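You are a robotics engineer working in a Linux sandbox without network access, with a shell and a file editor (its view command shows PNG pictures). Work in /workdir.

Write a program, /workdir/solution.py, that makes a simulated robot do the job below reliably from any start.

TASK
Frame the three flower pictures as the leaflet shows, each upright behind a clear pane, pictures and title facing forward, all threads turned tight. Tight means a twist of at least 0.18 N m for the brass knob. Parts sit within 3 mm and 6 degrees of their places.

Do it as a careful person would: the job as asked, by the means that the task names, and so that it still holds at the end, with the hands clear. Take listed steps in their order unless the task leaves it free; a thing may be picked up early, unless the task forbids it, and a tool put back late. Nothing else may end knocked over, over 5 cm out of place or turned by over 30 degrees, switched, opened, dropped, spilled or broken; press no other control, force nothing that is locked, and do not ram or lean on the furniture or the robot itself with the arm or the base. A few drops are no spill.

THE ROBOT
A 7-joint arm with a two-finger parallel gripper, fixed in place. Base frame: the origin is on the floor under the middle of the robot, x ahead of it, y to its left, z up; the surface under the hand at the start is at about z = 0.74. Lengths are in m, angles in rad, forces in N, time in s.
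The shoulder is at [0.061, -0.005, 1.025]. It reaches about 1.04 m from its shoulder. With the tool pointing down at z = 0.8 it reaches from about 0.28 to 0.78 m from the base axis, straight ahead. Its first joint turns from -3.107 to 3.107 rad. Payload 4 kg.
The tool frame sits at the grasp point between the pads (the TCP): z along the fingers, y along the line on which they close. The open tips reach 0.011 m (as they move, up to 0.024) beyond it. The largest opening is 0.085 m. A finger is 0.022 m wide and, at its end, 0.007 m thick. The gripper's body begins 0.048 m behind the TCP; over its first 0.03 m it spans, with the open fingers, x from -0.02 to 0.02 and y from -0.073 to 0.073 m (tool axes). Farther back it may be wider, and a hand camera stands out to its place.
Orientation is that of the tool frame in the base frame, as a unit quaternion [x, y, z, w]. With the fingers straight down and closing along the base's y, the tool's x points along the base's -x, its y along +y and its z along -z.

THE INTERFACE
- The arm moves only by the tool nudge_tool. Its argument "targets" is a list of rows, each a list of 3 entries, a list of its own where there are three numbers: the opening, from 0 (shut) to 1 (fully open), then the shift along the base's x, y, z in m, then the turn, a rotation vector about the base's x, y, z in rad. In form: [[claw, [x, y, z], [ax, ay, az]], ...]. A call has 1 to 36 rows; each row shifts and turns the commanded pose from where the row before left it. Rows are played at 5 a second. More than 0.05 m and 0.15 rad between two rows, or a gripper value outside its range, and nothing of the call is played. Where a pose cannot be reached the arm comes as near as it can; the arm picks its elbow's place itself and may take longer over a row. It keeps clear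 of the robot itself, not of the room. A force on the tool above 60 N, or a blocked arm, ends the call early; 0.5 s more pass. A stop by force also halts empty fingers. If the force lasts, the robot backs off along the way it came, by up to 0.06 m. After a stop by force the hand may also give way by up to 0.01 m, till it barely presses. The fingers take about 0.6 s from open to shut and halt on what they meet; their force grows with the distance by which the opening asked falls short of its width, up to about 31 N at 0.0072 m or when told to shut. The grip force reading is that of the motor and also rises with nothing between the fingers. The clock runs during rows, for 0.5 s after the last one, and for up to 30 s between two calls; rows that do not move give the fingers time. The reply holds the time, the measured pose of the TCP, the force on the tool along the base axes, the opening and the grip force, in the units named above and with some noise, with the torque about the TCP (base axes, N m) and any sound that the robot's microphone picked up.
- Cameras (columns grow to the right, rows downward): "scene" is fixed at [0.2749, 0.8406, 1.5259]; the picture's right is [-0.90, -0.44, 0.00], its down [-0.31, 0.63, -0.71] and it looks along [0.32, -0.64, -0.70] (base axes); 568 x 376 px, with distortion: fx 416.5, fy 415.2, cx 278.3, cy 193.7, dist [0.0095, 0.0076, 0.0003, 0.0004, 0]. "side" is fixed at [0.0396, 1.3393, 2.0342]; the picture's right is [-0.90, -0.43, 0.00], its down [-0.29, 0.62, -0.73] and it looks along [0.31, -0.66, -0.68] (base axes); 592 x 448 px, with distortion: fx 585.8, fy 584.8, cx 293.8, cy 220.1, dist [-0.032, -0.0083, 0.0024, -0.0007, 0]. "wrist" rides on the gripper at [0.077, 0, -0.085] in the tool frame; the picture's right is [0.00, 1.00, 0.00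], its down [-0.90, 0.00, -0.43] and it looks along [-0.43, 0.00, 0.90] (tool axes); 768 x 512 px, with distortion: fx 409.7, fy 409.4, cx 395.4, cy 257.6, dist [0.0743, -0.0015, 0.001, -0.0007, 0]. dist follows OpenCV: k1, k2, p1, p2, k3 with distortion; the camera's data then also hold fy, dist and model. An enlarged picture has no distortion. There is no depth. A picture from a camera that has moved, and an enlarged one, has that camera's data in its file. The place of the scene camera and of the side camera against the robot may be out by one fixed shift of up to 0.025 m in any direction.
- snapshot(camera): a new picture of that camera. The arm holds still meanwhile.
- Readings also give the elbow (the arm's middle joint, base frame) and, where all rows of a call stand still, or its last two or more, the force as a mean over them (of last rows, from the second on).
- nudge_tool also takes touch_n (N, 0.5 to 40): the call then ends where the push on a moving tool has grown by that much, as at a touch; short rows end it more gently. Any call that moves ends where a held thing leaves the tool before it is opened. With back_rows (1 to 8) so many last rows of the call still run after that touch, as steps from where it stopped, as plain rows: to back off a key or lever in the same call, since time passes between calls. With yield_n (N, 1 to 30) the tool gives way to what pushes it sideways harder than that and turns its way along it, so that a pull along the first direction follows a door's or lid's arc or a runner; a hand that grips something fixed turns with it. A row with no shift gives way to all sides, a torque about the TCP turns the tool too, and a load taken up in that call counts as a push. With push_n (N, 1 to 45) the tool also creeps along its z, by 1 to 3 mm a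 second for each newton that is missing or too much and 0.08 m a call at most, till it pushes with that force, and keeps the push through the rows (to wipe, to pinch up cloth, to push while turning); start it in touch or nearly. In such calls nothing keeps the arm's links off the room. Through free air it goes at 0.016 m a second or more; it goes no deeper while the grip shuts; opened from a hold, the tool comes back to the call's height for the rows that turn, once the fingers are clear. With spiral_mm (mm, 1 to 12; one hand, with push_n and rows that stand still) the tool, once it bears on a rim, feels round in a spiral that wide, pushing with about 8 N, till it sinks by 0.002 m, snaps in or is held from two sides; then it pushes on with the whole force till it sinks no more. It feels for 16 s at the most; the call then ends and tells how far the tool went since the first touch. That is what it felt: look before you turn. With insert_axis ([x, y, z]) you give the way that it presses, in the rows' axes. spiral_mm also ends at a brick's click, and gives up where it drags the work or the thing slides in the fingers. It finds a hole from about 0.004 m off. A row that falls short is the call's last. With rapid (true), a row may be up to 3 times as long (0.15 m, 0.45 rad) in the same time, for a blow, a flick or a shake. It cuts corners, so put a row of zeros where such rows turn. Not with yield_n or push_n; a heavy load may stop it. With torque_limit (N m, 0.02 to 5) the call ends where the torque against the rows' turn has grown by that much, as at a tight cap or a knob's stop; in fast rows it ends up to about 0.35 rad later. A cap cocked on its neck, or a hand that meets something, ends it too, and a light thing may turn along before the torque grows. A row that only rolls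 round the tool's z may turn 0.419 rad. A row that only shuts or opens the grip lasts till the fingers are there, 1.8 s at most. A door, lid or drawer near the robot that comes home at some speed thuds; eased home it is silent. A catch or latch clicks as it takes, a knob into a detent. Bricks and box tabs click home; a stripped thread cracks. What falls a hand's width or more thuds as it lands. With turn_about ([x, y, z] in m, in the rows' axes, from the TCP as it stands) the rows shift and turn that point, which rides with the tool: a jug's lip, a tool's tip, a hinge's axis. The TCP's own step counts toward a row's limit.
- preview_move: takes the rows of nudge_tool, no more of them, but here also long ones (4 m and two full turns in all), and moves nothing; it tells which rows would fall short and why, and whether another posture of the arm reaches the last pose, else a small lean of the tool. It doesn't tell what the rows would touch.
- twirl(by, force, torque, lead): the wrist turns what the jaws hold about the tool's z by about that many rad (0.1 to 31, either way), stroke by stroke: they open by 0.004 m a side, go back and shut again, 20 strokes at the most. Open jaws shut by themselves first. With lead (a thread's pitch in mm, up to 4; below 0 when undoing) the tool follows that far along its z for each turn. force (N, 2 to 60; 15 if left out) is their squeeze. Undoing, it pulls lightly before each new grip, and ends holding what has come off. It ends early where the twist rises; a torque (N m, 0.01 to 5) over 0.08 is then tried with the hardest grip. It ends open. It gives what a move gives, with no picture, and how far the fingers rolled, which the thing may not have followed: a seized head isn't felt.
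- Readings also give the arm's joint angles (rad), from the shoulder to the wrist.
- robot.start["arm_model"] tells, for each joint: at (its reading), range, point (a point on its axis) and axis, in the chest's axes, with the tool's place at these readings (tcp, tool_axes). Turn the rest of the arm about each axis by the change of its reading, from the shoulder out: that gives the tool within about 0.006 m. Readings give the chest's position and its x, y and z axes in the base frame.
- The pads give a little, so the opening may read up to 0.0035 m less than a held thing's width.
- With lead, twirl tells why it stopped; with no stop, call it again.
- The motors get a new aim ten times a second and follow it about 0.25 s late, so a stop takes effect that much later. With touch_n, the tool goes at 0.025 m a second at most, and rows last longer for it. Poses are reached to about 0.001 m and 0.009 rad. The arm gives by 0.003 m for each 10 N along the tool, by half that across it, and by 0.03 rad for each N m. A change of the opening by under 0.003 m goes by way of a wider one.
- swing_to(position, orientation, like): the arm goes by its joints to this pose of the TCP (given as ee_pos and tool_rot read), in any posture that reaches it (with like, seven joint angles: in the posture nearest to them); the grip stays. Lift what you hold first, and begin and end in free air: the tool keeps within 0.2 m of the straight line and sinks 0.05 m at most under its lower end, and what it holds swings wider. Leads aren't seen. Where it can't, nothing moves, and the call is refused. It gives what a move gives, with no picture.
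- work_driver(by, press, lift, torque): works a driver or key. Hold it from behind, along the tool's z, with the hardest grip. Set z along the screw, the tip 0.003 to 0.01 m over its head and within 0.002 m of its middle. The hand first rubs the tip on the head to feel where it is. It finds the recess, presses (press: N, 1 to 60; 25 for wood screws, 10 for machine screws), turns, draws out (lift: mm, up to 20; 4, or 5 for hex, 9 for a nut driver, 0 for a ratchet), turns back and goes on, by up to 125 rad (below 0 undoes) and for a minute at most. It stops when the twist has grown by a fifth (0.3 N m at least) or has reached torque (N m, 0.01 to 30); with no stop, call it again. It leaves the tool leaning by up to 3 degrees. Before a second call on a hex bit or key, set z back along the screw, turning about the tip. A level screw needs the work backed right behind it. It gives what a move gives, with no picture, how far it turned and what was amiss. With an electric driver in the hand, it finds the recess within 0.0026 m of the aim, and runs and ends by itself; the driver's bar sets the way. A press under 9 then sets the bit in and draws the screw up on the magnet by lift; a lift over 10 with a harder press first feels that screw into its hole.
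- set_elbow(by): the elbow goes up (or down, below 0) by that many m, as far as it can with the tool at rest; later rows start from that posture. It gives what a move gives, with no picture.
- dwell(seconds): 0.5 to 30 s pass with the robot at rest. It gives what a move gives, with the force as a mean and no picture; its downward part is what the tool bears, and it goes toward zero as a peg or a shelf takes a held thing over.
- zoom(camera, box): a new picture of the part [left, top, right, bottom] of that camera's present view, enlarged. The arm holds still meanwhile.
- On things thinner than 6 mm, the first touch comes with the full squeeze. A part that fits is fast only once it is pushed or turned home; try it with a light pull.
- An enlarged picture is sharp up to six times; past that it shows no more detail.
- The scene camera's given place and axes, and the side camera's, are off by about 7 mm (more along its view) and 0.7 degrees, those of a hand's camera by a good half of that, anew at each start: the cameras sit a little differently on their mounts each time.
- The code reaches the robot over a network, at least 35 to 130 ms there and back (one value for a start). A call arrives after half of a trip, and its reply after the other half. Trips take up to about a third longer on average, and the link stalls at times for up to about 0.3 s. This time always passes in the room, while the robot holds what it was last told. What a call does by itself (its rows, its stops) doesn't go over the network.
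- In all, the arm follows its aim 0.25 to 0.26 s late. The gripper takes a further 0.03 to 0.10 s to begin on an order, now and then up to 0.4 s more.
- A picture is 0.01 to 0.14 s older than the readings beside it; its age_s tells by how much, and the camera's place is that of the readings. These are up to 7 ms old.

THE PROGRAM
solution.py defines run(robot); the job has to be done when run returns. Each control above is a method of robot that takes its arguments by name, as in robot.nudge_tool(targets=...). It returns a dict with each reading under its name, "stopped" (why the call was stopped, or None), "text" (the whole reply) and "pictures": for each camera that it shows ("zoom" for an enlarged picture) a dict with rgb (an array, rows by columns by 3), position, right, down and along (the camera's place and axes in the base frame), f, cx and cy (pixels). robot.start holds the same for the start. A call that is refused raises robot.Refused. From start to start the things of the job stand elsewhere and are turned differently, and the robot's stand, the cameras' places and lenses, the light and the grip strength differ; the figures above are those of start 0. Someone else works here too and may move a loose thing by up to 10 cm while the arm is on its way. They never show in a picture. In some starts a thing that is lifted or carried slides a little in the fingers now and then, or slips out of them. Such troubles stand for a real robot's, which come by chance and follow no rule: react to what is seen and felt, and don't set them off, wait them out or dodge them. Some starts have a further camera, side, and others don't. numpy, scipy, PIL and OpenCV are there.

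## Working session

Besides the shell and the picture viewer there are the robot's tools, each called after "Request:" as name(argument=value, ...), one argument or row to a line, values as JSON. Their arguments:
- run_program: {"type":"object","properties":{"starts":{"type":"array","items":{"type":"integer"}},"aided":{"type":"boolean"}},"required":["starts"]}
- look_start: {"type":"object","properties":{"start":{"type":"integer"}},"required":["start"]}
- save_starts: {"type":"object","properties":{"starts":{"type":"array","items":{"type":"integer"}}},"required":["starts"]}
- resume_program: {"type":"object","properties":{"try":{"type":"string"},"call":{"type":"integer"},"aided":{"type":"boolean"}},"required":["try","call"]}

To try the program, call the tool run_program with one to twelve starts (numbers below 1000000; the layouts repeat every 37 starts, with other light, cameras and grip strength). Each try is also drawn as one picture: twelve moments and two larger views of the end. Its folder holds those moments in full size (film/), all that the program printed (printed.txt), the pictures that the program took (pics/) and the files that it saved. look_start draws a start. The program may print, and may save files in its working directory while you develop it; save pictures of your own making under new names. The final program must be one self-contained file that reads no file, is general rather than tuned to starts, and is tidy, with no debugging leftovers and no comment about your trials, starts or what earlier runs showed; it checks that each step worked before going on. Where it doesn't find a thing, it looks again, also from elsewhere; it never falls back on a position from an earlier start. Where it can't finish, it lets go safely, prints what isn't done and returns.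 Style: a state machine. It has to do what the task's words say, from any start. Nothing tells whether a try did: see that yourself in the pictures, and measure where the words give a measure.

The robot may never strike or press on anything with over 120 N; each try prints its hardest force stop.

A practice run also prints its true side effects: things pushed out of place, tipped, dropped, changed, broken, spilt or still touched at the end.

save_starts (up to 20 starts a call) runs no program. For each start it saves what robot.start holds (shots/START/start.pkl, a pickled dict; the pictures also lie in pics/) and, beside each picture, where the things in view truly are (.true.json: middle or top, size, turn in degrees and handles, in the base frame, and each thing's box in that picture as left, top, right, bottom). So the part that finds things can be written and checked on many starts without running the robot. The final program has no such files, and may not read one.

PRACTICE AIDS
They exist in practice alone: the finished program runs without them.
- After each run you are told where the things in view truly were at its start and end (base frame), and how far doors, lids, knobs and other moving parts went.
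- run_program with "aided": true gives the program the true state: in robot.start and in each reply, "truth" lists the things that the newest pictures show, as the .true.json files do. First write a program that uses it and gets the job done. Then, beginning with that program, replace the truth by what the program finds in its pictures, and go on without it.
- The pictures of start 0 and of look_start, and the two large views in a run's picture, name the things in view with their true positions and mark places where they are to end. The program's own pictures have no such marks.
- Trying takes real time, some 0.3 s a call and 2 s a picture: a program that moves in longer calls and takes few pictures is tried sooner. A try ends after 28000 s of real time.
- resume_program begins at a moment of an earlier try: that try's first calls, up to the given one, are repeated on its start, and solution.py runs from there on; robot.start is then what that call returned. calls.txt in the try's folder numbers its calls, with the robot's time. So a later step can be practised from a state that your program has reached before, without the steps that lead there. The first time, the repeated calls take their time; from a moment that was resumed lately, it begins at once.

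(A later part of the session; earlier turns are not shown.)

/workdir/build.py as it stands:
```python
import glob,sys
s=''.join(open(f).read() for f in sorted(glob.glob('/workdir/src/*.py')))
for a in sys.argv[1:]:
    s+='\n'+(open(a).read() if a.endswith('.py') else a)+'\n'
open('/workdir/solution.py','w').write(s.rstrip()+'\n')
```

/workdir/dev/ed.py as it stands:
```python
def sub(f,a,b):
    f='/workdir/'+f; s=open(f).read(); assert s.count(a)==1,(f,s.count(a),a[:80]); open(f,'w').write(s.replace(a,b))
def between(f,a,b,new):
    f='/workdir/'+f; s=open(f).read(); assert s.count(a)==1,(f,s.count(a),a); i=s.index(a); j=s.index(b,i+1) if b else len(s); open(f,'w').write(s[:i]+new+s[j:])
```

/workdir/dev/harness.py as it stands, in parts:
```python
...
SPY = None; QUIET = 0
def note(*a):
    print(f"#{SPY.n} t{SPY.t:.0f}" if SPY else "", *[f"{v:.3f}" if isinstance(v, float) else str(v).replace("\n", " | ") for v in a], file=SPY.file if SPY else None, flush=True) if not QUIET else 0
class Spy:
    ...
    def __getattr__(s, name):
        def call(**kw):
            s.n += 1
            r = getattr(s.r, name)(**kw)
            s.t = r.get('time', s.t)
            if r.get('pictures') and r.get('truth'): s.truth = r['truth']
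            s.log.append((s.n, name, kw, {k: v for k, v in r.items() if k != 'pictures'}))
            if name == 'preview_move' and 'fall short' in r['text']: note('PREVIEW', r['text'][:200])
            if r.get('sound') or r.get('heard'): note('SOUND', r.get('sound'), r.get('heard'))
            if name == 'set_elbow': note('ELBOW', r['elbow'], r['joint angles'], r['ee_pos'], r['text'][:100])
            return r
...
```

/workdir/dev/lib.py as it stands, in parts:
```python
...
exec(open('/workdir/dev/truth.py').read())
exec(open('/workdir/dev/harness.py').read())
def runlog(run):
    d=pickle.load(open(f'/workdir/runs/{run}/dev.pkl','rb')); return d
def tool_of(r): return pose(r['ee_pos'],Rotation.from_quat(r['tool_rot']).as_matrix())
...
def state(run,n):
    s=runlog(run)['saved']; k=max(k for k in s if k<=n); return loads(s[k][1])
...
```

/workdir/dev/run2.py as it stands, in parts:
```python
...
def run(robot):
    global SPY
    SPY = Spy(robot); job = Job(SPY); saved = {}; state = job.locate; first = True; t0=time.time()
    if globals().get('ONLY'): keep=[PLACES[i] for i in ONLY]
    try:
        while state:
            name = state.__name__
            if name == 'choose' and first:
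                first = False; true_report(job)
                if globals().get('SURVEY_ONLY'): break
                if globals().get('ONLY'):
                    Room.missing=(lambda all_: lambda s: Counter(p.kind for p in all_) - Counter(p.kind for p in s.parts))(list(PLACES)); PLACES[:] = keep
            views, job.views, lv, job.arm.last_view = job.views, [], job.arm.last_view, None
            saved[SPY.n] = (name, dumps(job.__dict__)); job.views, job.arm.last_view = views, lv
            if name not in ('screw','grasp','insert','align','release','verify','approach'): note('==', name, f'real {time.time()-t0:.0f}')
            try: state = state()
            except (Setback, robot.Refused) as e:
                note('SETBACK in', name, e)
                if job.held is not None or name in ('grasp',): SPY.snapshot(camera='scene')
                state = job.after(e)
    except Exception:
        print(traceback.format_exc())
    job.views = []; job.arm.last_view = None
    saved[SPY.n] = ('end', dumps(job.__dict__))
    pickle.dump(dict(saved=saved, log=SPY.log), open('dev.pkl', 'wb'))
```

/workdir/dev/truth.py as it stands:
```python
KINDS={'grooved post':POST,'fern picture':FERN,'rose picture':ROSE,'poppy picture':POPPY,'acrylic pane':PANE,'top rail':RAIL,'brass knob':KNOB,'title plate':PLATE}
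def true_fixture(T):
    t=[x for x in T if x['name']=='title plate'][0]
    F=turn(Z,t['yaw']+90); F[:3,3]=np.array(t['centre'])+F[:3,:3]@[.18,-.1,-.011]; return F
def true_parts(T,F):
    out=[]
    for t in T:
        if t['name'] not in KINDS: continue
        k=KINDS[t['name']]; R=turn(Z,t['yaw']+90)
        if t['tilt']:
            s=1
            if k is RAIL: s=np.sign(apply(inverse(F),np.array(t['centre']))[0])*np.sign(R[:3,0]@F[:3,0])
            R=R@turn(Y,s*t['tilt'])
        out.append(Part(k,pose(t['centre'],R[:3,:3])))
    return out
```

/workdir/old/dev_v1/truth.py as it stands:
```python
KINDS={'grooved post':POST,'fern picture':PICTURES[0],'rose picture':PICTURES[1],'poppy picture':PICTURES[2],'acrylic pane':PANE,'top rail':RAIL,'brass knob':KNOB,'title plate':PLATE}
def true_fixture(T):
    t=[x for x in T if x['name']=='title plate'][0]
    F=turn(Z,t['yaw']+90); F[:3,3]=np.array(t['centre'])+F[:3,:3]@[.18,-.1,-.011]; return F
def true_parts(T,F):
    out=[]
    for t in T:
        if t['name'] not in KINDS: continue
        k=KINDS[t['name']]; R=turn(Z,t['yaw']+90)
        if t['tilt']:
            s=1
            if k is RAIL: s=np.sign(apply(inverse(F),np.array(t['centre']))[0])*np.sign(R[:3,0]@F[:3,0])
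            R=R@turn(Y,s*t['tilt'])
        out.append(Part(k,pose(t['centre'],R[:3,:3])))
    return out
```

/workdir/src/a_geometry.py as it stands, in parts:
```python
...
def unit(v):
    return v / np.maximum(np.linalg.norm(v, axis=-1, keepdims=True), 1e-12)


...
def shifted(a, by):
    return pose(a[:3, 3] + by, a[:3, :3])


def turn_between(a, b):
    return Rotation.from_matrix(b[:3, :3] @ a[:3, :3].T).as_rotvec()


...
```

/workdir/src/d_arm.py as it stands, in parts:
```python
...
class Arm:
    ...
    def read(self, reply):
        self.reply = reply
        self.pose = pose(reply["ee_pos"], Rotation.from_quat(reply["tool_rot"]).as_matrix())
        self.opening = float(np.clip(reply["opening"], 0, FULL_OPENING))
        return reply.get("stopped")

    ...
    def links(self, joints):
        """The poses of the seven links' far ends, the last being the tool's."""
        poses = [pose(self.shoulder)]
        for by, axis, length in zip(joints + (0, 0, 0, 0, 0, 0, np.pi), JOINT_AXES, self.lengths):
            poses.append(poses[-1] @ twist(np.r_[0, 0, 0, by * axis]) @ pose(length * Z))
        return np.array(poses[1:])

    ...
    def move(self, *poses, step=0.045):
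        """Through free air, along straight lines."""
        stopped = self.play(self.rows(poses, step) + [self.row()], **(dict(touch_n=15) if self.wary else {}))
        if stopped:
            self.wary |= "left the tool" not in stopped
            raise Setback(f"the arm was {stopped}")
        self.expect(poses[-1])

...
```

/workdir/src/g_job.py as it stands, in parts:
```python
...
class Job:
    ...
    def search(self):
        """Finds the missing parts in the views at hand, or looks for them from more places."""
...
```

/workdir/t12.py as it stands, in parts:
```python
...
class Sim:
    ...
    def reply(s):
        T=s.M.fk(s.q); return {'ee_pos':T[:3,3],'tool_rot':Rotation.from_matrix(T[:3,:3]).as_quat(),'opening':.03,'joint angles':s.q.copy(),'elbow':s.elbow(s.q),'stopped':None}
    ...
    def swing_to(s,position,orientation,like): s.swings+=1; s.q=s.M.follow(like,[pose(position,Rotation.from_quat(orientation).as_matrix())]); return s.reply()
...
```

```bash
cd /workdir; for s in 2 5; do echo == $s; awk '/plan  knob/{f=1} f' runs/015_start$s/notes.txt | grep -v "   back" | head -$((s==2?44:34)) | cut -c1-200; done
```

```text
== 2
#334 t684 plan  knob [-0.257  0.123  0.003] to [0.    0.144 0.163] tilt 5 cost 0.150 fall 0.000 0.016
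#337 t692 seen 0.910 [0.2 -0.2 0.0 | 0 -0 0]
#341 t698 at grasp False [-0.6 0.1 0.2 | 2 -4 -2] [0.6, -0.7, -0.6]
#342 t699 gripped 0.026 28.000 [-0.6 0.1 0.3 | 2 -4 -2] [-0.3, -0.7, 0.1]
#343 t701 == carry real 1118
#346 t706 held 0.962 [-0.3 0.0 -0.2 | -0 1 -0] end [-0.1 -0.3 0.1 | 1 -1 0] 0.026
#348 t708 over [ 0.6 -0.6 14.9] [-0.  2. -4.] [0.4, -0.3, -0.6] [0.02, 0.02, -0.03]
#349 t709 over [ 0.1  1.  13.5] [ 2.  1. -4.] [-0.8, -0.2, -1.0] [-0.01, 0.01, -0.01]
#350 t710 over [-0.2 -0.1 13.1] [ 2.  1. -4.] [-0.1, -0.2, -2.4] [-0.01, 0.0, -0.01]
#351 t712 lower 0.001 True [-0.7  0.5  5.8] [ 1.  3. -4.] [0.2, -0.7, 0.1] [0.04, 0.07, 0.02]
#351 t712 == start_thread real 1135
#353 t716    down 2.756 2.754 5.326 [ 0.517  2.613 -0.225] [-1.9, -0.7, -0.4] [-0.01, 0.06, 0.0] 0.026 2.500 None
#354 t718 pull True [-0.3 -0.0 2.9 | 0 0 0] [0.4, -0.4, 1.8]
#359 t730    down 4.041 4.039 4.683 [0.122 0.397 0.118] [-1.5, -0.3, 1.0] [0.01, 0.06, -0.02] 0.026 3.400 None
#364 t739    down 4.046 1.525 4.441 [-0.048 -0.848  0.26 ] [-1.1, -0.4, -0.2] [-0.01, -0.02, 0.0] 0.026 2.300 stopped in row 5: the held thing left the tool; the commanded pose is now the measured one
#364 t739 == tighten real 1186
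#373 t751    firm None 0.161 [-0.074 -0.275  0.573] [-0.9, 1.3, 1.1] [-0.11, -0.19, 0.01] 0.026 [0.013 0.007 0.003]
#377 t756 torque -0.010
#382 t766    down 4.346 4.344 3.749 [-0.236  0.934 -0.422] [0.0, 0.6, 1.1] [-0.03, 0.01, 0.01] 0.026 2.700 None
#387 t777    down 4.067 4.070 3.102 [-0.016 -0.426  0.318] [0.6, -0.1, 1.1] [-0.01, 0.02, -0.02] 0.026 3.100 None
#392 t787    down 4.041 1.530 2.859 [-0.66  -1.716 -0.197] [0.7, 0.2, -0.2] [-0.02, -0.02, -0.04] 0.026 1.900 stopped in row 5: the held thing left the tool; the commanded pose is now the measured one
#392 t787 == tighten real 1252
#401 t799    firm None 0.175 [-0.431 -0.258  0.922] [-1.2, 1.2, -0.4] [-0.21, -0.09, 0.01] 0.026 [ 0.01  -0.022 -0.002]
#405 t804 torque 0.017
#410 t813    down 4.306 1.785 2.574 [-0.27   0.21   0.233] [0.8, -0.1, -0.3] [-0.06, -0.02, -0.01] 0.025 2.300 stopped in row 6: the held thing left the tool; the commanded pose is now the measured on
#410 t813 == tighten real 1292
#419 t825    firm None 0.222 [-0.162 -0.015  0.448] [-0.6, 0.9, -0.2] [-0.18, -0.2, 0.02] 0.026 [ 0.    -0.01   0.003]
#423 t829 torque -0.010
#428 t839    down 4.224 4.228 1.902 [-0.772  0.264  0.198] [1.9, 1.3, 1.5] [0.01, -0.03, 0.0] 0.026 2.500 None
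#433 t848    down 4.053 1.472 1.668 [-0.668 -0.323  0.041] [-0.4, -1.7, 0.2] [-0.07, -0.02, -0.07] 0.026 2.300 stopped in row 5: the held thing left the tool; the commanded pose is now the measured on
#433 t848 == tighten real 1346
#442 t860    firm None 0.171 [-0.201  0.213  0.65 ] [-0.6, 0.3, 0.0] [-0.12, -0.19, 0.04] 0.026 [-0.018 -0.007 -0.007]
#446 t865 torque 0.032
#451 t875    down 4.294 4.298 0.985 [-0.546 -0.471 -0.431] [2.0, 1.9, 0.7] [0.03, 0.0, 0.04] 0.026 3.600 None
#456 t886    down 4.004 4.005 0.347 [-0.443 -0.515  0.028] [1.5, 2.4, 1.9] [0.01, -0.04, -0.05] 0.026 2.600 None
#461 t895    down 4.051 1.332 0.135 [-0.739 -0.139  0.072] [0.1, -1.0, -1.2] [-0.01, -0.01, -0.04] 0.026 1.400 stopped in row 5: the held thing left the tool; the commanded pose is now the measured on
#461 t895 == tighten real 1419
#470 t907    firm None 0.171 [-0.804 -0.5    0.295] [3.5, -1.1, -0.2] [-0.19, -0.31, -0.02] 0.026 [-0.003  0.013  0.007]
#474 t911 torque 0.012
#479 t922    down 4.295 4.292 -0.548 [-0.844  1.134  0.09 ] [1.8, -0.1, 1.2] [0.01, 0.0, -0.01] 0.026 3.200 None
#484 t936    down 4.000 3.998 -1.184 [-0.76   0.62  -0.421] [0.8, 0.4, 0.3] [0.0, 0.04, -0.07] 0.026 2.900 None
#484 t936 == tighten real 1479
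#493 t949    firm stopped in row 5: the torque grew by the amount asked; the commanded pose is now the measured one 0.140 [-0.983 -1.2    0.108] [-0.1, 0.3, 0.3] [0.03, -0.05, -0.09] 0.025 [ 0.015 -0.
#497 t953 torque -0.005
== 5
#372 t683 plan  knob [-0.015 -0.218  0.015] to [0.001 0.144 0.163] tilt 20 cost 1.500 fall 0.000 0.016
#375 t686 seen 0.901 [-0.4 0.8 -0.0 | -0 -0 0]
#379 t692 at grasp False [-0.2 0.2 0.1 | 3 4 3] [-0.1, 0.0, -0.2]
#380 t693 gripped 0.000 25.500 [-0.2 0.3 -0.1 | 3 4 3] [0.6, -0.6, 0.7]
#382 t696 SETBACK in grasp the fingers missed the knob
#383 t696 == recover real 1128
#384 t699 == choose real 1130
#384 t699 == search real 1130
#384 t699 not found: knob
#390 t711 == search real 1144
#390 t711 fronts []
#390 t711 weak knob 0.640 [-0.081 -0.223  0.012]
#390 t711 weak knob 0.600 [-0.08  -0.223  0.012]
#390 t711 weak knob 0.370 [-0.085 -0.226  0.015]
#390 t711 weak knob 0.420 [-0.081 -0.222  0.012]
#390 t711 not found: knob
#396 t722 == search real 1156
#396 t722 fronts []
#396 t722 weak knob 0.670 [-0.08  -0.223  0.012]
#396 t722 found knob 0.700 [-0.081 -0.223  0.012]
#396 t722 == choose real 1158
#396 t722 plan  knob [-0.198  0.011  0.015] to [0.001 0.144 0.163] tilt 20 cost 1.500 fall 0.000 0.016
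#399 t730 seen 0.844 [-0.5 -0.2 -0.0 | -0 -0 -0]
#403 t735 at grasp False [0.9 -0.2 -0.1 | 3 -3 -9] [0.4, 0.9, 0.2]
#404 t736 gripped 0.026 41.500 [0.4 -0.2 0.1 | 3 -3 -9] [0.8, -0.6, -0.4]
#405 t738 == carry real 1176
#408 t744 held 0.856 [0.9 0.0 0.1 | -0 4 -0] end [0.9 0.5 0.2 | 2 -3 0] 0.026
#410 t746 over [ 0.6  0.3 14.6] [ 1. -1. -6.] [-0.1, -0.1, -1.0] [-0.02, -0.01, -0.02]
#411 t748 lower 0.001 True [-1.1 -0.3  8.7] [ 0.  1. -4.] [-1.4, 0.4, 0.3] [0.04, 0.07, -0.02]
#411 t748 == try_again real 1194
#413 t750 held 0.849 [0.9 0.0 0.2 | 0 2 -0] end [0.9 0.5 0.2 | 1 -2 0] 0.026
#413 t750 held? 0.882 [2.2 -0.0 -1.5 | -0 1 -0] end [1.3 0.8 2.2 | 1 -1 0]
#415 t753 over [-0.4 -0.1 13.9] [ 1. -1. -4.] [0.5, 0.2, -0.2] [-0.04, 0.0, 0.0]
#416 t755 lower 0.001 True [-0.2 -0.1  6.1] [ 1. -1. -6.] [-0.1, -1.2, -1.3] [0.01, 0.0, -0.02]
```

```bash
cd /workdir && for s in 2 5 1; do echo == $s; awk '/ down .* -0\.[0-9]* \[/{f=1} f' runs/015_start$s/notes.txt | grep -v -E "   back|==" | sed 's/; the commanded pose is now the measured one//; s/stopped in row//' | head -22 | cut -c1-190; done; grep -h torque runs/015_start{1,2,5}/notes.txt | awk '$3=="torque"{print $4}' | sort -n | tail -5
```

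```text
== 2
#479 t922    down 4.295 4.292 -0.548 [-0.844  1.134  0.09 ] [1.8, -0.1, 1.2] [0.01, 0.0, -0.01] 0.026 3.200 None
#484 t936    down 4.000 3.998 -1.184 [-0.76   0.62  -0.421] [0.8, 0.4, 0.3] [0.0, 0.04, -0.07] 0.026 2.900 None
#493 t949    firm  5: the torque grew by the amount asked 0.140 [-0.983 -1.2    0.108] [-0.1, 0.3, 0.3] [0.03, -0.05, -0.09] 0.025 [ 0.015 -0.007 -0.01 ]
#497 t953 torque -0.005
#502 t966    down 4.681 4.682 -1.929 [-0.624  0.878 -0.428] [0.1, 0.5, 2.1] [0.02, 0.0, 0.04] 0.027 3.900 None
#511 t979    firm  5: the torque grew by the amount asked 0.117 [-0.336 -0.416  0.511] [-0.3, -0.4, -0.8] [0.09, 0.07, -0.15] 0.026 [0.005 0.    0.015]
#515 t983 torque -0.060
#520 t996    down 4.685 4.688 -2.675 [-0.761  0.717 -0.136] [-0.1, -0.6, 1.0] [-0.02, 0.06, -0.06] 0.026 3.400 None
#529 t1010    firm  6: the torque grew by the amount asked 0.086 [-0.34  -0.405  0.596] [0.0, -1.8, -0.4] [-0.08, -0.06, -0.08] 0.026 [-0.003 -0.022 -0.015]
#533 t1014 torque 0.043
#538 t1027    down 4.686 3.849 -3.287 [-1.23   0.283 -0.819] [-1.2, 0.1, 0.0] [-0.04, 0.03, 0.01] 0.027 4.400  11: the held thing left the tool
#547 t1039    firm  6: the torque grew by the amount asked 0.246 [0.159 0.401 0.788] [0.4, 0.0, 1.2] [-0.1, -0.03, -0.12] 0.026 [-0.005  0.002  0.017]
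#551 t1044 torque -0.070
#556 t1058    down 4.617 4.621 -4.022 [-0.578  1.146 -0.036] [-0.3, -0.8, -0.7] [-0.01, 0.01, -0.02] 0.026 3.800 None
#565 t1071    firm  6: the torque grew by the amount asked 0.103 [-0.327 -0.882  0.608] [0.3, -0.9, 0.3] [0.03, -0.07, -0.14] 0.025 [-0.007 -0.007  0.002]
#569 t1075 torque -0.063
#574 t1085    down 4.685 2.332 -4.393 [-0.167 -0.26   0.101] [-0.8, 0.0, -0.7] [-0.02, 0.0, -0.01] 0.026 2.500  7: the held thing left the tool
#583 t1096    firm  6: the torque grew by the amount asked 0.541 [0.391 0.293 0.998] [0.2, -1.3, 0.7] [-0.06, -0.01, -0.15] 0.026 [ 0.002 -0.01   0.003]
#587 t1100 torque -0.027
#592 t1109    down 4.250 1.822 -4.683 [-0.054 -0.381  0.013] [-0.1, -0.7, 0.1] [0.01, -0.03, -0.01] 0.026 2.200  6: the held thing left the tool
#601 t1120    firm  7: the torque grew by the amount asked 0.499 [0.287 0.174 0.918] [-0.4, 0.0, -0.9] [0.0, 0.01, -0.17] 0.026 [-0.003 -0.015  0.003]
#605 t1124 torque -0.070
== 5
#464 t909    down 4.594 1.106 -0.002 [-0.176  0.361  0.664] [0.8, -0.4, -0.2] [0.09, 0.16, -0.01] 0.028 13.200  4: the torque grew by the amount asked
#473 t922    firm  10: the torque grew by the amount asked 0.412 [-0.32  -0.368  0.809] [-1.5, 0.0, 0.4] [0.15, 0.03, -0.05] 0.026 [ 0.     0.003 -0.01 ]
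#477 t926 torque -0.002
#482 t933    down 4.641 0.040 -0.009 [ 0.381 -1.189  0.223] [0.1, -0.1, 0.4] [-0.03, 0.01, -0.04] 0.027 11.200  1: the torque grew by the amount asked
#491 t946    firm  7: the torque grew by the amount asked 0.531 [ 0.325 -0.211  0.492] [0.1, -0.5, -0.1] [-0.02, 0.03, -0.16] 0.026 [-0.013 -0.013  0.005]
#495 t950 torque -0.035
#500 t957    down 4.643 0.049 -0.017 [-0.247 -0.606  0.225] [0.6, -0.7, 0.1] [0.02, 0.07, -0.1] 0.028 11.400  1: the torque grew by the amount asked
#509 t968    firm  4: the torque grew by the amount asked 0.653 [ 0.463 -0.166  0.359] [-1.0, 0.8, -0.2] [0.39, 0.24, -0.17] 0.026 [ 0.01  -0.007  0.002]
#513 t972 torque -0.057
#518 t978    down 4.651 0.011 -0.018 [-0.052 -0.701 -0.456] [0.2, 0.3, 0.5] [0.01, 0.04, -0.1] 0.028 11.700  1: the torque grew by the amount asked
#527 t989    firm  2: the torque grew by the amount asked 0.737 [ 0.42  -0.575 -0.085] [0.2, -0.9, 0.0] [0.35, 0.33, -0.16] 0.027 [-0.005  0.003 -0.01 ]
#531 t993 torque -0.070
#536 t999    down 4.658 0.013 -0.021 [ 0.012 -0.375 -0.616] [1.8, 0.8, 1.4] [0.02, 0.04, -0.1] 0.028 11.400  1: the torque grew by the amount asked
#545 t1010    firm  3: the torque grew by the amount asked 0.731 [ 0.517 -0.12  -0.043] [-1.1, 1.6, -0.3] [0.42, 0.21, -0.12] 0.026 [0.008 0.007 0.02 ]
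#549 t1014 torque -0.100
#554 t1020    down 4.646 0.030 -0.025 [ 0.166 -0.857 -0.202] [1.6, 1.8, 0.7] [0.07, 0.06, -0.14] 0.028 12.000  1: the torque grew by the amount asked
#563 t1030    firm  3: the torque grew by the amount asked 0.721 [ 0.288 -0.653  0.567] [-0.2, -0.1, -0.2] [0.2, 0.13, -0.16] 0.026 [-0.013  0.01  -0.005]
#567 t1035 torque -0.050
#572 t1041    down 4.657 0.008 -0.027 [-1.83   0.784 -0.35 ] [1.7, 0.3, 0.5] [0.05, 0.05, -0.1] 0.027 11.600  1: the torque grew by the amount asked
#581 t1051    firm  3: the torque grew by the amount asked 0.728 [ 0.337 -0.791  0.175] [-0.1, 1.6, 0.5] [0.16, 0.15, -0.15] 0.026 [ 0.013 -0.013 -0.003]
#585 t1056 torque -0.037
#590 t1062    down 4.643 0.026 -0.031 [ 0.108 -0.525 -0.261] [0.6, 0.4, 0.7] [0.04, 0.06, -0.14] 0.028 11.900  1: the torque grew by the amount asked
== 1
#588 t1114    down 3.864 3.861 -0.596 [0.798 1.379 1.179] [-0.2, 0.7, -0.1] [0.04, -0.02, -0.03] 0.025 4.400 None
#593 t1126    down 3.911 3.908 -1.218 [-0.118 -0.517  0.075] [-1.3, -0.8, -0.3] [0.0, 0.02, 0.07] 0.026 5.900 None
#602 t1138    firm  6: the torque grew by the amount asked -0.890 [-0.783  0.688  0.563] [0.8, -0.3, 0.3] [-0.05, 0.02, -0.08] 0.026 [-0.015 -0.003  0.005]
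#606 t1143 torque -0.062
#611 t1151    down 4.158 0.208 -1.251 [ 0.113 -2.061  1.062] [0.5, -0.4, -0.6] [-0.01, 0.02, -0.05] 0.026 9.000  2: the torque grew by the amount asked
#620 t1164    firm  6: the torque grew by the amount asked -0.721 [-0.431 -0.183 -0.13 ] [0.7, 0.4, 1.8] [-0.05, 0.07, 0.0] 0.026 [ 0.     0.005 -0.023]
#624 t1168 torque 0.025
#629 t1176    down 3.964 0.375 -1.310 [-0.161 -0.931  0.858] [0.1, -0.8, 0.2] [-0.03, -0.03, -0.03] 0.026 5.800  2: the torque grew by the amount asked
#638 t1187    firm  3: the torque grew by the amount asked -0.445 [-0.972  0.364 -0.332] [1.0, 0.0, -0.9] [-0.03, 0.07, -0.19] 0.026 [ 0.007  0.01  -0.005]
#642 t1191 torque -0.010
#647 t1199    down 3.849 0.339 -1.364 [-0.028 -1.128  1.159] [-0.5, 0.5, 0.2] [-0.02, 0.02, -0.03] 0.026 9.400  2: the torque grew by the amount asked
#656 t1209    firm  3: the torque grew by the amount asked -0.445 [-1.28   0.485  0.37 ] [0.7, 0.0, 0.9] [0.09, -0.09, -0.14] 0.026 [-0.002 -0.013 -0.01 ]
#660 t1214 torque 0.015
#665 t1222    down 3.847 0.608 -1.461 [ 0.108 -0.875  0.95 ] [-0.9, 0.1, -0.7] [-0.02, 0.0, -0.03] 0.026 7.800  2: the torque grew by the amount asked
#674 t1232    firm  2: the torque grew by the amount asked -0.471 [-0.898  0.355  0.27 ] [1.3, 1.3, 0.3] [0.02, 0.01, -0.25] 0.026 [0.01  0.003 0.01 ]
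#678 t1237 torque 0.067
#683 t1247    down 3.871 1.993 -1.778 [-0.824 -1.144 -1.138] [-0.3, -0.2, 0.6] [-0.06, 0.03, -0.07] 0.026 10.600  7: the torque grew by the amount asked
#692 t1256    firm  2: the torque grew by the amount asked -0.487 [-0.684 -0.09  -0.928] [1.5, 0.3, -0.6] [-0.04, 0.02, -0.2] 0.026 [ 0.007 -0.005 -0.003]
#696 t1261 torque -0.018
#701 t1271    down 3.892 2.102 -2.113 [-0.934 -0.567 -0.139] [0.9, 0.9, 0.4] [-0.03, 0.02, 0.01] 0.026 5.700  7: the torque grew by the amount asked
#710 t1281    firm  3: the torque grew by the amount asked -0.501 [-0.771 -0.209 -0.725] [1.7, 0.0, -0.1] [0.09, -0.05, -0.14] 0.026 [-0.005  0.007  0.01 ]
#714 t1285 torque -0.003
0.127
0.140
0.162
0.170
0.175
```

```bash
cd /workdir && python - <<'E'
exec(open('/workdir/dev/lib.py').read())
for run,a,b in (('015_start2',484,497),('015_start1',652,660),('015_start5',541,549)):
    L=runlog(run)['log']; prev=None
    for n,name,kw,r in L:
        if a<=n<=b and 'ee_pos' in r:
            T=tool_of(r); d=0 if prev is None else turn_between(prev,T)@prev[:3,2]; prev=T
            print(n,name[:5],len(kw.get('targets',[])),f"t{r['time']:.1f} roll {d:.3f} q7 {r['joint angles'][6]:.3f} tq",r['torque'],f"along {np.array(r['torque'])@T[:3,2]:.2f}",'f',r['wrist_force'],r['opening'],r['grasp_force'],(r['stopped'] or '')[:20])
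            if n==493 and run=='015_start2': print(r['text'])
E
grep -v "^#" runs/015_start2/printed.txt | cut -c1-300 | head; tail -3 runs/015_start2/calls.txt | cut -c1-200
```

```text
484 nudge 10 t935.9 roll 0.000 q7 -1.585 tq [0.0, 0.04, -0.07] along 0.07 f [0.8, 0.4, 0.3] 0.0263 2.9 
485 nudge 2 t937.1 roll 0.000 q7 -1.585 tq [0.02, 0.0, 0.02] along -0.02 f [-0.4, 0.5, -0.1] 0.0381 0.1 
486 nudge 7 t939.7 roll -2.682 q7 0.298 tq [0.03, -0.02, 0.03] along -0.03 f [0.3, -0.1, -0.1] 0.0381 0.0 
487 nudge 1 t940.5 roll 0.000 q7 0.297 tq [-0.01, -0.01, 0.01] along -0.01 f [0.2, 0.6, 0.2] 0.0381 0.1 
488 dwell 0 t941.6 roll 0.000 q7 0.297 tq [0.0, -0.02, -0.01] along 0.01 f [-0.3, -1.1, 1.0] 0.0381 0.1 
489 dwell 0 t942.7 roll 0.000 q7 0.297 tq [0.03, -0.01, 0.0] along 0.00 f [0.2, -0.5, 0.6] 0.0381 0.1 
490 dwell 0 t943.8 roll 0.000 q7 0.297 tq [0.01, 0.01, -0.01] along 0.01 f [0.5, -0.9, -0.1] 0.0381 0.1 
491 dwell 0 t944.9 roll 0.000 q7 0.297 tq [0.02, -0.01, -0.02] along 0.02 f [0.5, 0.4, -0.4] 0.0381 0.1 
492 nudge 2 t946.1 roll 0.003 q7 0.297 tq [0.0, 0.0, 0.02] along -0.02 f [2.9, -0.2, -0.1] 0.0254 28.2 
493 nudge 15 t948.7 roll 0.163 q7 0.140 tq [0.03, -0.05, -0.09] along 0.08 f [-0.1, 0.3, 0.3] 0.0254 27.7 stopped in row 5: th
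time: 948.7
ee_pos: [0.5647, 0.4171, 0.9367]
tool_rot: [0.83, 0.554, 0.055, -0.037]
wrist_force: [-0.1, 0.3, 0.3]
torque: [0.03, -0.05, -0.09]
opening: 0.0254
grasp_force: 27.7
joint angles: [0.33, 0.997, -0.953, 0.923, 0.737, 1.381, 0.14]
elbow: [0.3914, 0.108, 1.2608]
joints allow a turn about the tool's z of: [3.491, -2.967]
chest position: [-0.0001, 0.0001, 1.0248]
chest axes: [[1.0, 0.0, 0.0], [0.0, 1.0, 0.0], [0.0, 0.0, 1.0]]
stopped in row 5: the torque grew by the amount asked; the commanded pose is now the measured one
494 dwell 0 t949.8 roll 0.000 q7 0.140 tq [0.04, -0.1, -0.02] along 0.01 f [0.3, -0.5, 0.0] 0.0254 27.8 
495 dwell 0 t950.9 roll 0.000 q7 0.141 tq [0.0, -0.03, -0.03] along 0.03 f [0.0, -0.4, -0.1] 0.0254 27.4 
496 dwell 0 t952.0 roll 0.000 q7 0.141 tq [-0.1, -0.12, -0.01] along -0.01 f [-0.2, 0.8, 0.9] 0.0254 27.9 
497 dwell 0 t953.1 roll 0.000 q7 0.141 tq [-0.01, -0.04, 0.0] along -0.01 f [-0.6, -0.2, -0.2] 0.0254 27.6 
652 dwell 0 t1205.1 roll 0.000 q7 -0.428 tq [0.01, -0.02, -0.01] along 0.01 f [-0.1, 0.0, -0.3] 0.0372 0.0 
653 dwell 0 t1206.2 roll 0.000 q7 -0.428 tq [-0.03, 0.02, -0.03] along 0.03 f [-0.8, -0.3, -0.3] 0.0372 0.1 
654 dwell 0 t1207.2 roll 0.000 q7 -0.428 tq [0.02, -0.04, 0.01] along -0.01 f [0.1, 0.0, 0.0] 0.0372 0.0 
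655 nudge 2 t1208.4 roll 0.000 q7 -0.426 tq [0.07, -0.11, 0.01] along -0.01 f [2.9, 1.7, -0.2] 0.0263 42.7 
656 nudge 15 t1209.4 roll 0.013 q7 -0.445 tq [0.09, -0.09, -0.14] along 0.14 f [0.7, 0.0, 0.9] 0.0263 42.8 stopped in row 3: th
657 dwell 0 t1210.4 roll -0.002 q7 -0.443 tq [0.12, -0.06, -0.12] along 0.12 f [0.1, 0.2, 0.4] 0.0263 43.1 
658 dwell 0 t1211.5 roll 0.000 q7 -0.443 tq [-0.13, 0.07, 0.07] along -0.07 f [0.5, 0.7, 0.5] 0.0263 43.3 
659 dwell 0 t1212.5 roll 0.000 q7 -0.443 tq [0.13, -0.09, -0.05] along 0.05 f [-0.8, 0.3, 1.1] 0.0263 42.8 
660 dwell 0 t1213.6 roll 0.000 q7 -0.442 tq [-0.09, 0.05, 0.12] along -0.12 f [0.9, 0.3, 0.8] 0.0263 42.6 
541 dwell 0 t1005.3 roll 0.000 q7 0.771 tq [0.01, 0.03, 0.04] along -0.03 f [-0.9, -0.2, -0.4] 0.0375 0.1 
542 dwell 0 t1006.4 roll 0.000 q7 0.771 tq [0.03, 0.04, 0.0] along 0.02 f [0.1, -0.5, 0.1] 0.0375 0.1 
543 dwell 0 t1007.4 roll 0.000 q7 0.771 tq [0.02, -0.01, 0.03] along -0.02 f [-0.3, 0.1, 0.0] 0.0375 0.1 
544 nudge 2 t1008.6 roll -0.001 q7 0.771 tq [0.08, 0.08, 0.02] along 0.02 f [-2.9, 1.9, 0.6] 0.0267 41.5 
545 nudge 15 t1009.6 roll 0.038 q7 0.731 tq [0.42, 0.21, -0.12] along 0.28 f [-1.1, 1.6, -0.3] 0.0265 42.3 stopped in row 3: th
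546 dwell 0 t1010.6 roll -0.002 q7 0.735 tq [0.18, 0.13, -0.1] along 0.17 f [-0.9, -0.4, 0.4] 0.0265 41.7 
547 dwell 0 t1011.7 roll -0.002 q7 0.735 tq [0.24, 0.15, -0.1] along 0.19 f [-0.2, 1.0, 0.1] 0.0265 42.1 
548 dwell 0 t1012.7 roll 0.000 q7 0.735 tq [0.34, 0.25, -0.03] along 0.18 f [0.7, -0.7, -0.8] 0.0265 41.7 
549 dwell 0 t1013.8 roll 0.000 q7 0.735 tq [0.27, 0.2, -0.09] along 0.20 f [0.8, -1.1, 0.0] 0.0265 42.2 
Stopped: the knob does not get tight. Not done: knob, knob, title plate
4400 6652.8 s dwell
4401 6654.0 s nudge_tool
4402 6656.6 s nudge_tool
```

```bash
cd /workdir && python - <<'E'
exec(open('/workdir/dev/lib.py').read())
import re
for s in (1,2,5,7,11,12,16,19):
    L=runlog(f'015_start{s}')['log']; c=Counter()
    for n,name,kw,r in L:
        for l in r['text'].split('\n'):
            if re.search('sound|heard|crack|click|thud',l): c[l[:80]]+=1
    print(s,dict(c))
E
for s in 1 2 5 7 11 12 16 19; do echo == $s; awk '/start_thread/{exit} 1' runs/015_start$s/notes.txt | grep -E "SETBACK|try_again|EARLY" | cut -c1-120 | uniq -c -f2 | head -9; done
```

```text
1 {}
2 {}
5 {}
7 {}
11 {}
12 {}
16 {}
19 {}
== 1
      1 #99 t264 SETBACK in carry the arm cannot swing round
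      1 #137 t334 SETBACK in approach the post is not where it was
      1 #314 t634 SETBACK in grasp the top rail slipped out of the fingers
      2 #341 t678 SETBACK in verify the top rail is not where it was put
      1 #391 t764 == try_again real 1174
      1 #396 t771 == try_again real 1183
      1 #401 t778 == try_again real 1193
      2 #412 t791 SETBACK in verify the top rail is not where it was put
      1 #511 t957 SETBACK in grasp the knob slipped out of the fingers
== 2
      1 #72 t210 SETBACK in approach the post is not where it was
      1 #275 t596 == try_again real 953
      1 #281 t604 == try_again real 969
      1 #286 t612 == try_again real 984
      1 #291 t619 == try_again real 997
      1 #296 t626 == try_again real 1011
      1 #297 t628 SETBACK in try_again the top rail does not go in
== 5
      1 #197 t420 == try_again real 719
      1 #304 t583 == try_again real 957
      1 #311 t592 == try_again real 975
      1 #316 t599 == try_again real 987
      1 #321 t605 == try_again real 1000
      1 #328 t613 == try_again real 1014
      1 #329 t615 SETBACK in try_again the top rail does not go in
      1 #382 t696 SETBACK in grasp the fingers missed the knob
      1 #411 t748 == try_again real 1194
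== 7
      1 #32 t90 SETBACK in search the arm cannot swing round
      1 #32 t90 plan EARLY top rail [0.075 0.082 0.007] to [-0.124 -0.009  0.007] tilt 20 cost 3.184 fall 0.000 0.016
      1 #106 t265 SETBACK in align the post slipped out of the fingers
== 11
      1 #40 t131 plan EARLY top rail [ 0.069 -0.034  0.007] to [-0.128 -0.016  0.007] tilt -5 cost 4.426 fall 0.000 0.016
      1 #50 t154 SETBACK in grasp the fingers missed the top rail
      1 #59 t171 plan EARLY top rail [ 0.069 -0.034  0.007] to [-0.124 -0.009  0.007] tilt 10 cost 4.521 fall 0.000 0.016
      1 #69 t199 SETBACK in grasp the fingers missed the top rail
     14 #307 t655 SETBACK in choose there is no way to take the top rail
== 12
      1 #39 t120 plan EARLY top rail [0.104 0.23  0.007] to [-0.124 -0.009  0.007] tilt inf cost 8.956 fall 0.000 0.011
      1 #61 t182 SETBACK in verify the top rail is not where it was put
     25 #62 t186 SETBACK in search the arm cannot rise
== 16
      1 #25 t69 SETBACK in survey the arm cannot swing round
      2 #29 t91 SETBACK in search the arm cannot swing round
== 19
      1 #24 t62 SETBACK in survey the arm cannot swing round
      1 #26 t77 SETBACK in search the arm fell short
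      1 #238 t525 == try_again real 855
      1 #244 t534 == try_again real 870
      1 #250 t543 == try_again real 885
      1 #256 t552 == try_again real 900
      1 #258 t554 SETBACK in align the pane has slid too far in the fingers
     29 #260 t558 SETBACK in park there is no room for the pane
```

```bash
cd /workdir && cat > t19.py <<'E'
exec(open('/workdir/dev/lib.py').read())
np.set_printoptions(precision=2)
run,a,b=sys.argv[1],int(sys.argv[2]),int(sys.argv[3])
L=runlog(run)['log']; last=a-1
for n,name,kw,r in L:
    if a<=n<=b:
        if n>last+1: print('  refused',n-last-1)
        last=n
        if name=='preview_move': print(n,'prev',r['text'][:110])
        elif 'ee_pos' in r: print(n,name[:5],len(kw.get('targets',[])),np.array(r['joint angles']),r['ee_pos'],(r['stopped'] or '')[:60],np.array(kw['like']) if 'like' in kw else '')
E
python t19.py 015_start1 93 104; echo; python t19.py 015_start7 24 36; echo;  python t19.py 015_start12 52 63; echo; python t19.py 015_start16 15 30; echo; python t19.py 015_start19 17 28; grep -E "^ *(98|99) " runs/015_start1/calls.txt
```

```text
93 nudge 2 [-0.21  0.88  1.01  1.97 -0.82  1.    0.88] [0.298, -0.2765, 0.7837]  
94 nudge 7 [-0.17  0.83  1.07  1.95 -0.76  1.06  0.84] [0.2998, -0.2773, 0.8145]  
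95 nudge 22 [ 0.01  0.04  0.97  1.48 -0.82  1.11  0.89] [0.5161, -0.274, 1.2806]  
  refused 2
98 swing 0 [ 0.22  0.02  0.77  1.49 -1.07  0.52  0.65] [0.6497, -0.1871, 1.4098]  [ 0.17  0.05  0.73  1.47 -1.11  0.53  0.67]
  refused 1
101 nudge 3 [ 0.22  0.03  0.77  1.45 -1.04  0.54  0.6 ] [0.6496, -0.1878, 1.4199]  
102 prev every row is in reach
103 nudge 36 [ 0.92  1.02  1.07  1.8  -0.12  1.28 -1.48] [0.362, -0.0526, 0.8784]  
104 nudge 11 [ 1.19  1.49  1.19  1.93 -0.05  1.07 -1.92] [0.3591, -0.1015, 0.8732]  

24 nudge 25 [ 2.27  1.35  1.34  1.81 -0.24  0.18 -1.22] [0.3399, 0.5626, 0.9167]  
26 prev every row is in reach
27 nudge 24 [ 2.41  1.04  1.57  1.96 -0.14  1.13 -1.48] [0.258, 0.2538, 0.9762]  
29 nudge 19 [ 2.69  0.64  2.06  1.47 -1.07  1.67 -0.77] [-0.0036, 0.4843, 1.2015]  
  refused 3
33 nudge 31 [ 2.03  0.65  1.92  1.48 -1.78  2.05 -0.67] [0.0904, 0.5332, 1.2909]  
34 swing 0 [ 0.53  0.05  0.1   1.45 -0.34  1.2   1.21] [0.4401, 0.2841, 1.2025]  [ 0.44  0.05  0.    1.45 -0.33  1.2   1.19]
35 prev every row is in reach
36 nudge 20 [ 0.44  1.16 -0.01  0.59 -0.31  1.25  1.19] [0.6895, 0.4055, 0.8485]  

52 nudge 20 [ 0.68  1.14  0.03  0.86  0.29  1.58 -2.25] [0.5453, 0.2589, 0.8023]  
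54 nudge 2 [ 0.7   1.17  0.05  0.8   0.3   1.65 -2.25] [0.5448, 0.2603, 0.8082]  
55 nudge 3 [ 0.7   1.19  0.05  0.81  0.3   1.63 -2.25] [0.5442, 0.2595, 0.7965]  
56 nudge 2 [ 0.7   1.2   0.05  0.79  0.3   1.63 -2.25] [0.5456, 0.2605, 0.7915]  
57 nudge 1 [ 0.7   1.2   0.05  0.81  0.3   1.62 -2.25] [0.5445, 0.2599, 0.7897]  
58 nudge 5 [ 0.7   1.2   0.05  0.81  0.3   1.62 -2.26] [0.5442, 0.26, 0.7857] stopped in row 5: the force on the tool changed by as much a 
59 nudge 2 [ 0.7   1.2   0.05  0.81  0.3   1.62 -2.26] [0.5441, 0.26, 0.7857]  
60 nudge 4 [ 0.73  1.25  0.07  0.5   0.29  1.87 -2.2 ] [0.553, 0.2982, 0.8448]  
62 nudge 2 [ 0.73  1.23  0.09  0.33  0.3   2.06 -2.13] [0.5549, 0.2983, 0.9157]  
63 nudge 2 [ 0.73  1.23  0.09  0.33  0.3   2.06 -2.13] [0.5548, 0.2984, 0.9155]  

15 prev every row is in reach
16 nudge 18 [ 0.99  0.68  0.73  1.3  -0.31  1.21 -0.92] [0.5476, 0.2778, 0.9631]  
18 prev every row is in reach
19 nudge 33 [ 2.25  1.41  1.55  2.35 -0.21  0.54 -1.36] [0.3592, 0.1317, 0.9575]  
21 nudge 36 [ 2.9   0.46  1.67  1.28 -1.06  1.11 -0.9 ] [-0.1817, 0.5793, 1.3124]  
22 nudge 5 [ 3.06  0.65  2.07  1.48 -1.5   1.25 -0.65] [-0.2244, 0.5431, 1.3305]  
  refused 3
26 nudge 31 [ 2.47  0.67  2.07  1.48 -2.33  2.05 -0.96] [-0.1553, 0.4896, 1.4484]  
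  refused 3
30 nudge 31 [ 2.1   0.1   1.41  1.47 -2.41  1.3  -1.07] [0.1927, 0.4627, 1.6756]  

18 nudge 14 [ 1.14  0.04  0.69  1.48 -0.47  1.21 -0.94] [0.4145, 0.3221, 1.2115]  
  refused 1
20 swing 0 [ 1.39  0.04  0.26  1.47 -0.83  0.03 -0.45] [0.3242, 0.583, 1.4808]  [ 1.47  0.04  0.35  1.46 -0.93  0.03 -0.35]
  refused 1
22 swing 0 [ 1.5   0.03  0.2   1.47 -0.97 -0.26 -0.28] [0.2903, 0.5839, 1.5327]  [ 1.49  0.04  0.2   1.47 -0.97 -0.27 -0.28]
23 swing 0 [ 1.59  0.04  0.13  1.47 -1.09 -0.56 -0.13] [0.2654, 0.5694, 1.5587]  [ 1.6   0.04  0.13  1.46 -1.11 -0.56 -0.11]
  refused 1
25 prev every row is in reach
26 nudge 29 [ 1.32 -0.01  0.29  1.61 -0.85 -0.01 -0.03] [0.3842, 0.5341, 1.4268]  
27 prev every row is in reach
28 nudge 20 [ 0.87  0.29  0.68  1.52 -0.18  1.49  0.03] [0.4214, 0.1453, 1.0642]  
98 265.4 s nudge_tool
99 266.6 s preview_move
```

```bash
cd /workdir && python - <<'E'
exec(open('/workdir/dev/ed.py').read())
sub('dev/harness.py',"            r = getattr(s.r, name)(**kw)\n","""            try: r = getattr(s.r, name)(**kw)
            except s.Refused as e:
                note('REFUSED', name, str(e)[:150]); s.n -= 1; raise
""")
sub('dev/harness.py',"            if r.get('sound') or r.get('heard'): note('SOUND', r.get('sound'), r.get('heard'))\n","""            for l in r['text'].split('\\n'):
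                if any(w in l for w in ('sound', 'heard', 'crack', 'click', 'thud', 'microphone')): note('SOUND', l)
""")
sub('dev/run2.py',"            name = state.__name__\n","            name = state.__name__\n            if SPY.t > globals().get('LIMIT', 1700): note('TIME LIMIT'); break\n")
E
cat > dev/exp_swing.py <<'E'
def run(robot):
    arm=Arm(robot); rng=np.random.default_rng(int(abs(robot.start['ee_pos'][0])*1e4)); out=[]
    arm.move(shifted(arm.pose,.2*Z))
    for i in range(70):
        while True:
            q0=arm.joints
            goal=np.array([rng.uniform(-1,1.8),rng.uniform(-.3,1.),rng.uniform(-1.5,1.5),rng.uniform(.6,2.2),rng.uniform(-2.4,2.4),rng.uniform(-1.6,1.6),rng.uniform(-2.8,2.8)])
            q=q0+(goal-q0)*rng.choice([.15,.3,.6,1])
            Ls=[arm.links(x) for x in np.linspace(q0,q,12)]
            if min(L[3:,2,3].min() for L in Ls)>1.12 and min(L[-1,0,3] for L in Ls)>.15: break
        T=arm.links(q)[-1]; t0=arm.reply['time']
        P=np.array([L[-1,:3,3] for L in Ls]); d=unit(P[-1]-P[0]); dev=np.linalg.norm(np.cross(P-P[0],d),axis=1).max(); sink=min(P[0,2],P[-1,2])-P[:,2].min()
        try:
            arm.read(robot.swing_to(position=T[:3,3].tolist(),like=q.tolist(),orientation=Rotation.from_matrix(T[:3,:3]).as_quat().tolist())); res=arm.reply['stopped'] or 'ok'
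        except robot.Refused as e: res='REF '+str(e)
        out.append((q0,q,arm.joints,T,dev,sink,res,arm.reply['time']-t0))
    pickle.dump(out,open('sw.pkl','wb'))
E
python build.py dev/truth.py dev/harness.py dev/exp_swing.py
```

```text
(no output)
```

Request:
run_program(
  starts=[1,16],
  aided=true,
)

```text
start 1: the program ran to its end; ended at 276 s after 71 calls; force stops 0; side effects: none; picture: runs/016_start1/film.png
truly, at the start (base frame, m): grooved post middle [0.305, -0.207, 0.766], turned -135.0 degrees; grooved post middle [0.267, -0.245, 0.766], turned -135.0 degrees; grooved post middle [0.228, -0.284, 0.766], turned -135.0 degrees; grooved post middle [0.189, -0.323, 0.766], turned -135.0 degrees; fern picture middle [0.75, 0.12, 0.808], turned -135.0 degrees; acrylic pane middle [0.325, -0.347, 0.808], turned -135.0 degrees; rose picture middle [0.622, 0.148, 0.808], turned -135.0 degrees; acrylic pane middle [0.364, -0.385, 0.808], turned -135.0 degrees; poppy picture middle [0.771, -0.014, 0.808], turned -135.0 degrees; acrylic pane middle [0.403, -0.424, 0.808], turned -135.0 degrees; top rail middle [0.655, -0.219, 0.759], turned -123.0 degrees; title plate middle [0.502, 0.028, 0.763], turned -135.0 degrees; brass knob middle [0.172, -0.202, 0.755], turned 154.0 degrees; brass knob middle [0.346, -0.176, 0.767], turned -9.0 degrees; frame foot middle [0.553, -0.164, 0.831], turned -135.0 degrees; framing board middle [0.516, -0.127, 0.753], turned -135.0 degrees
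truly, at the end (base frame, m): grooved post middle [0.305, -0.207, 0.766], turned -135.0 degrees; grooved post middle [0.267, -0.245, 0.766], turned -135.0 degrees; grooved post middle [0.228, -0.284, 0.766], turned -135.0 degrees; grooved post middle [0.189, -0.323, 0.766], turned -135.0 degrees; fern picture middle [0.75, 0.12, 0.808], turned -135.0 degrees; acrylic pane middle [0.325, -0.347, 0.808], turned -135.0 degrees; rose picture middle [0.622, 0.148, 0.808], turned -135.0 degrees; acrylic pane middle [0.364, -0.385, 0.808], turned -135.0 degrees; poppy picture middle [0.771, -0.014, 0.808], turned -135.0 degrees; acrylic pane middle [0.403, -0.424, 0.808], turned -135.0 degrees; top rail middle [0.655, -0.219, 0.759], turned -123.0 degrees; title plate middle [0.502, 0.028, 0.763], turned -135.0 degrees; brass knob middle [0.172, -0.202, 0.755], turned 154.0 degrees; brass knob middle [0.346, -0.176, 0.767], turned -9.0 degrees

start 16: the program crashed; ended at 2 s after 1 calls; force stops 0; side effects: none; picture: runs/016_start16/film.png
truly, at the start (base frame, m): grooved post middle [0.412, 0.07, 0.766], turned -90.0 degrees; grooved post middle [0.412, 0.015, 0.766], turned -90.0 degrees; grooved post middle [0.412, -0.04, 0.766], turned -90.0 degrees; grooved post middle [0.412, -0.095, 0.766], turned -90.0 degrees; fern picture middle [0.495, 0.615, 0.808], turned -90.0 degrees; acrylic pane middle [0.525, -0.015, 0.808], turned -90.0 degrees; rose picture middle [0.385, 0.545, 0.808], turned -90.0 degrees; acrylic pane middle [0.58, -0.015, 0.808], turned -90.0 degrees; poppy picture middle [0.605, 0.535, 0.808], turned -90.0 degrees; acrylic pane middle [0.635, -0.015, 0.808], turned -90.0 degrees; top rail middle [0.685, 0.301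, 0.755], turned -89.0 degrees; title plate middle [0.385, 0.375, 0.763], turned -90.0 degrees; brass knob middle [0.481, 0.32, 0.767], turned -158.0 degrees; brass knob middle [0.39, 0.301, 0.767], turned 32.0 degrees; framing board middle [0.505, 0.275, 0.753], turned -90.0 degrees; frame foot middle [0.557, 0.275, 0.831], turned -90.0 degrees
truly, at the end (base frame, m): grooved post middle [0.412, 0.07, 0.766], turned -90.0 degrees; grooved post middle [0.412, 0.015, 0.766], turned -90.0 degrees; grooved post middle [0.412, -0.04, 0.766], turned -90.0 degrees; grooved post middle [0.412, -0.095, 0.766], turned -90.0 degrees; fern picture middle [0.495, 0.615, 0.808], turned -90.0 degrees; acrylic pane middle [0.525, -0.015, 0.808], turned -90.0 degrees; rose picture middle [0.385, 0.545, 0.808], turned -90.0 degrees; acrylic pane middle [0.58, -0.015, 0.808], turned -90.0 degrees; poppy picture middle [0.605, 0.535, 0.808], turned -90.0 degrees; acrylic pane middle [0.635, -0.015, 0.808], turned -90.0 degrees; top rail middle [0.685, 0.301, 0.755], turned -89.0 degrees; title plate middle [0.385, 0.375, 0.763], turned -90.0 degrees; brass knob middle [0.481, 0.32, 0.767], turned -158.0 degrees; brass knob middle [0.39, 0.301, 0.767], turned 32.0 degrees
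Traceback (most recent call last):
  File "solution.py", line 1983, in run
    arm.move(shifted(arm.pose,.2*Z))
    ~~~~~~~~^^^^^^^^^^^^^^^^^^^^^^^^
  File "solution.py", line 703, in move
    self.expect(poses[-1])
    ~~~~~~~~~~~^^^^^^^^^^^
  File "solution.py", line 707, in expect
    raise Setback("the arm fell short")
<run_path>.Setback: the arm fell short
```

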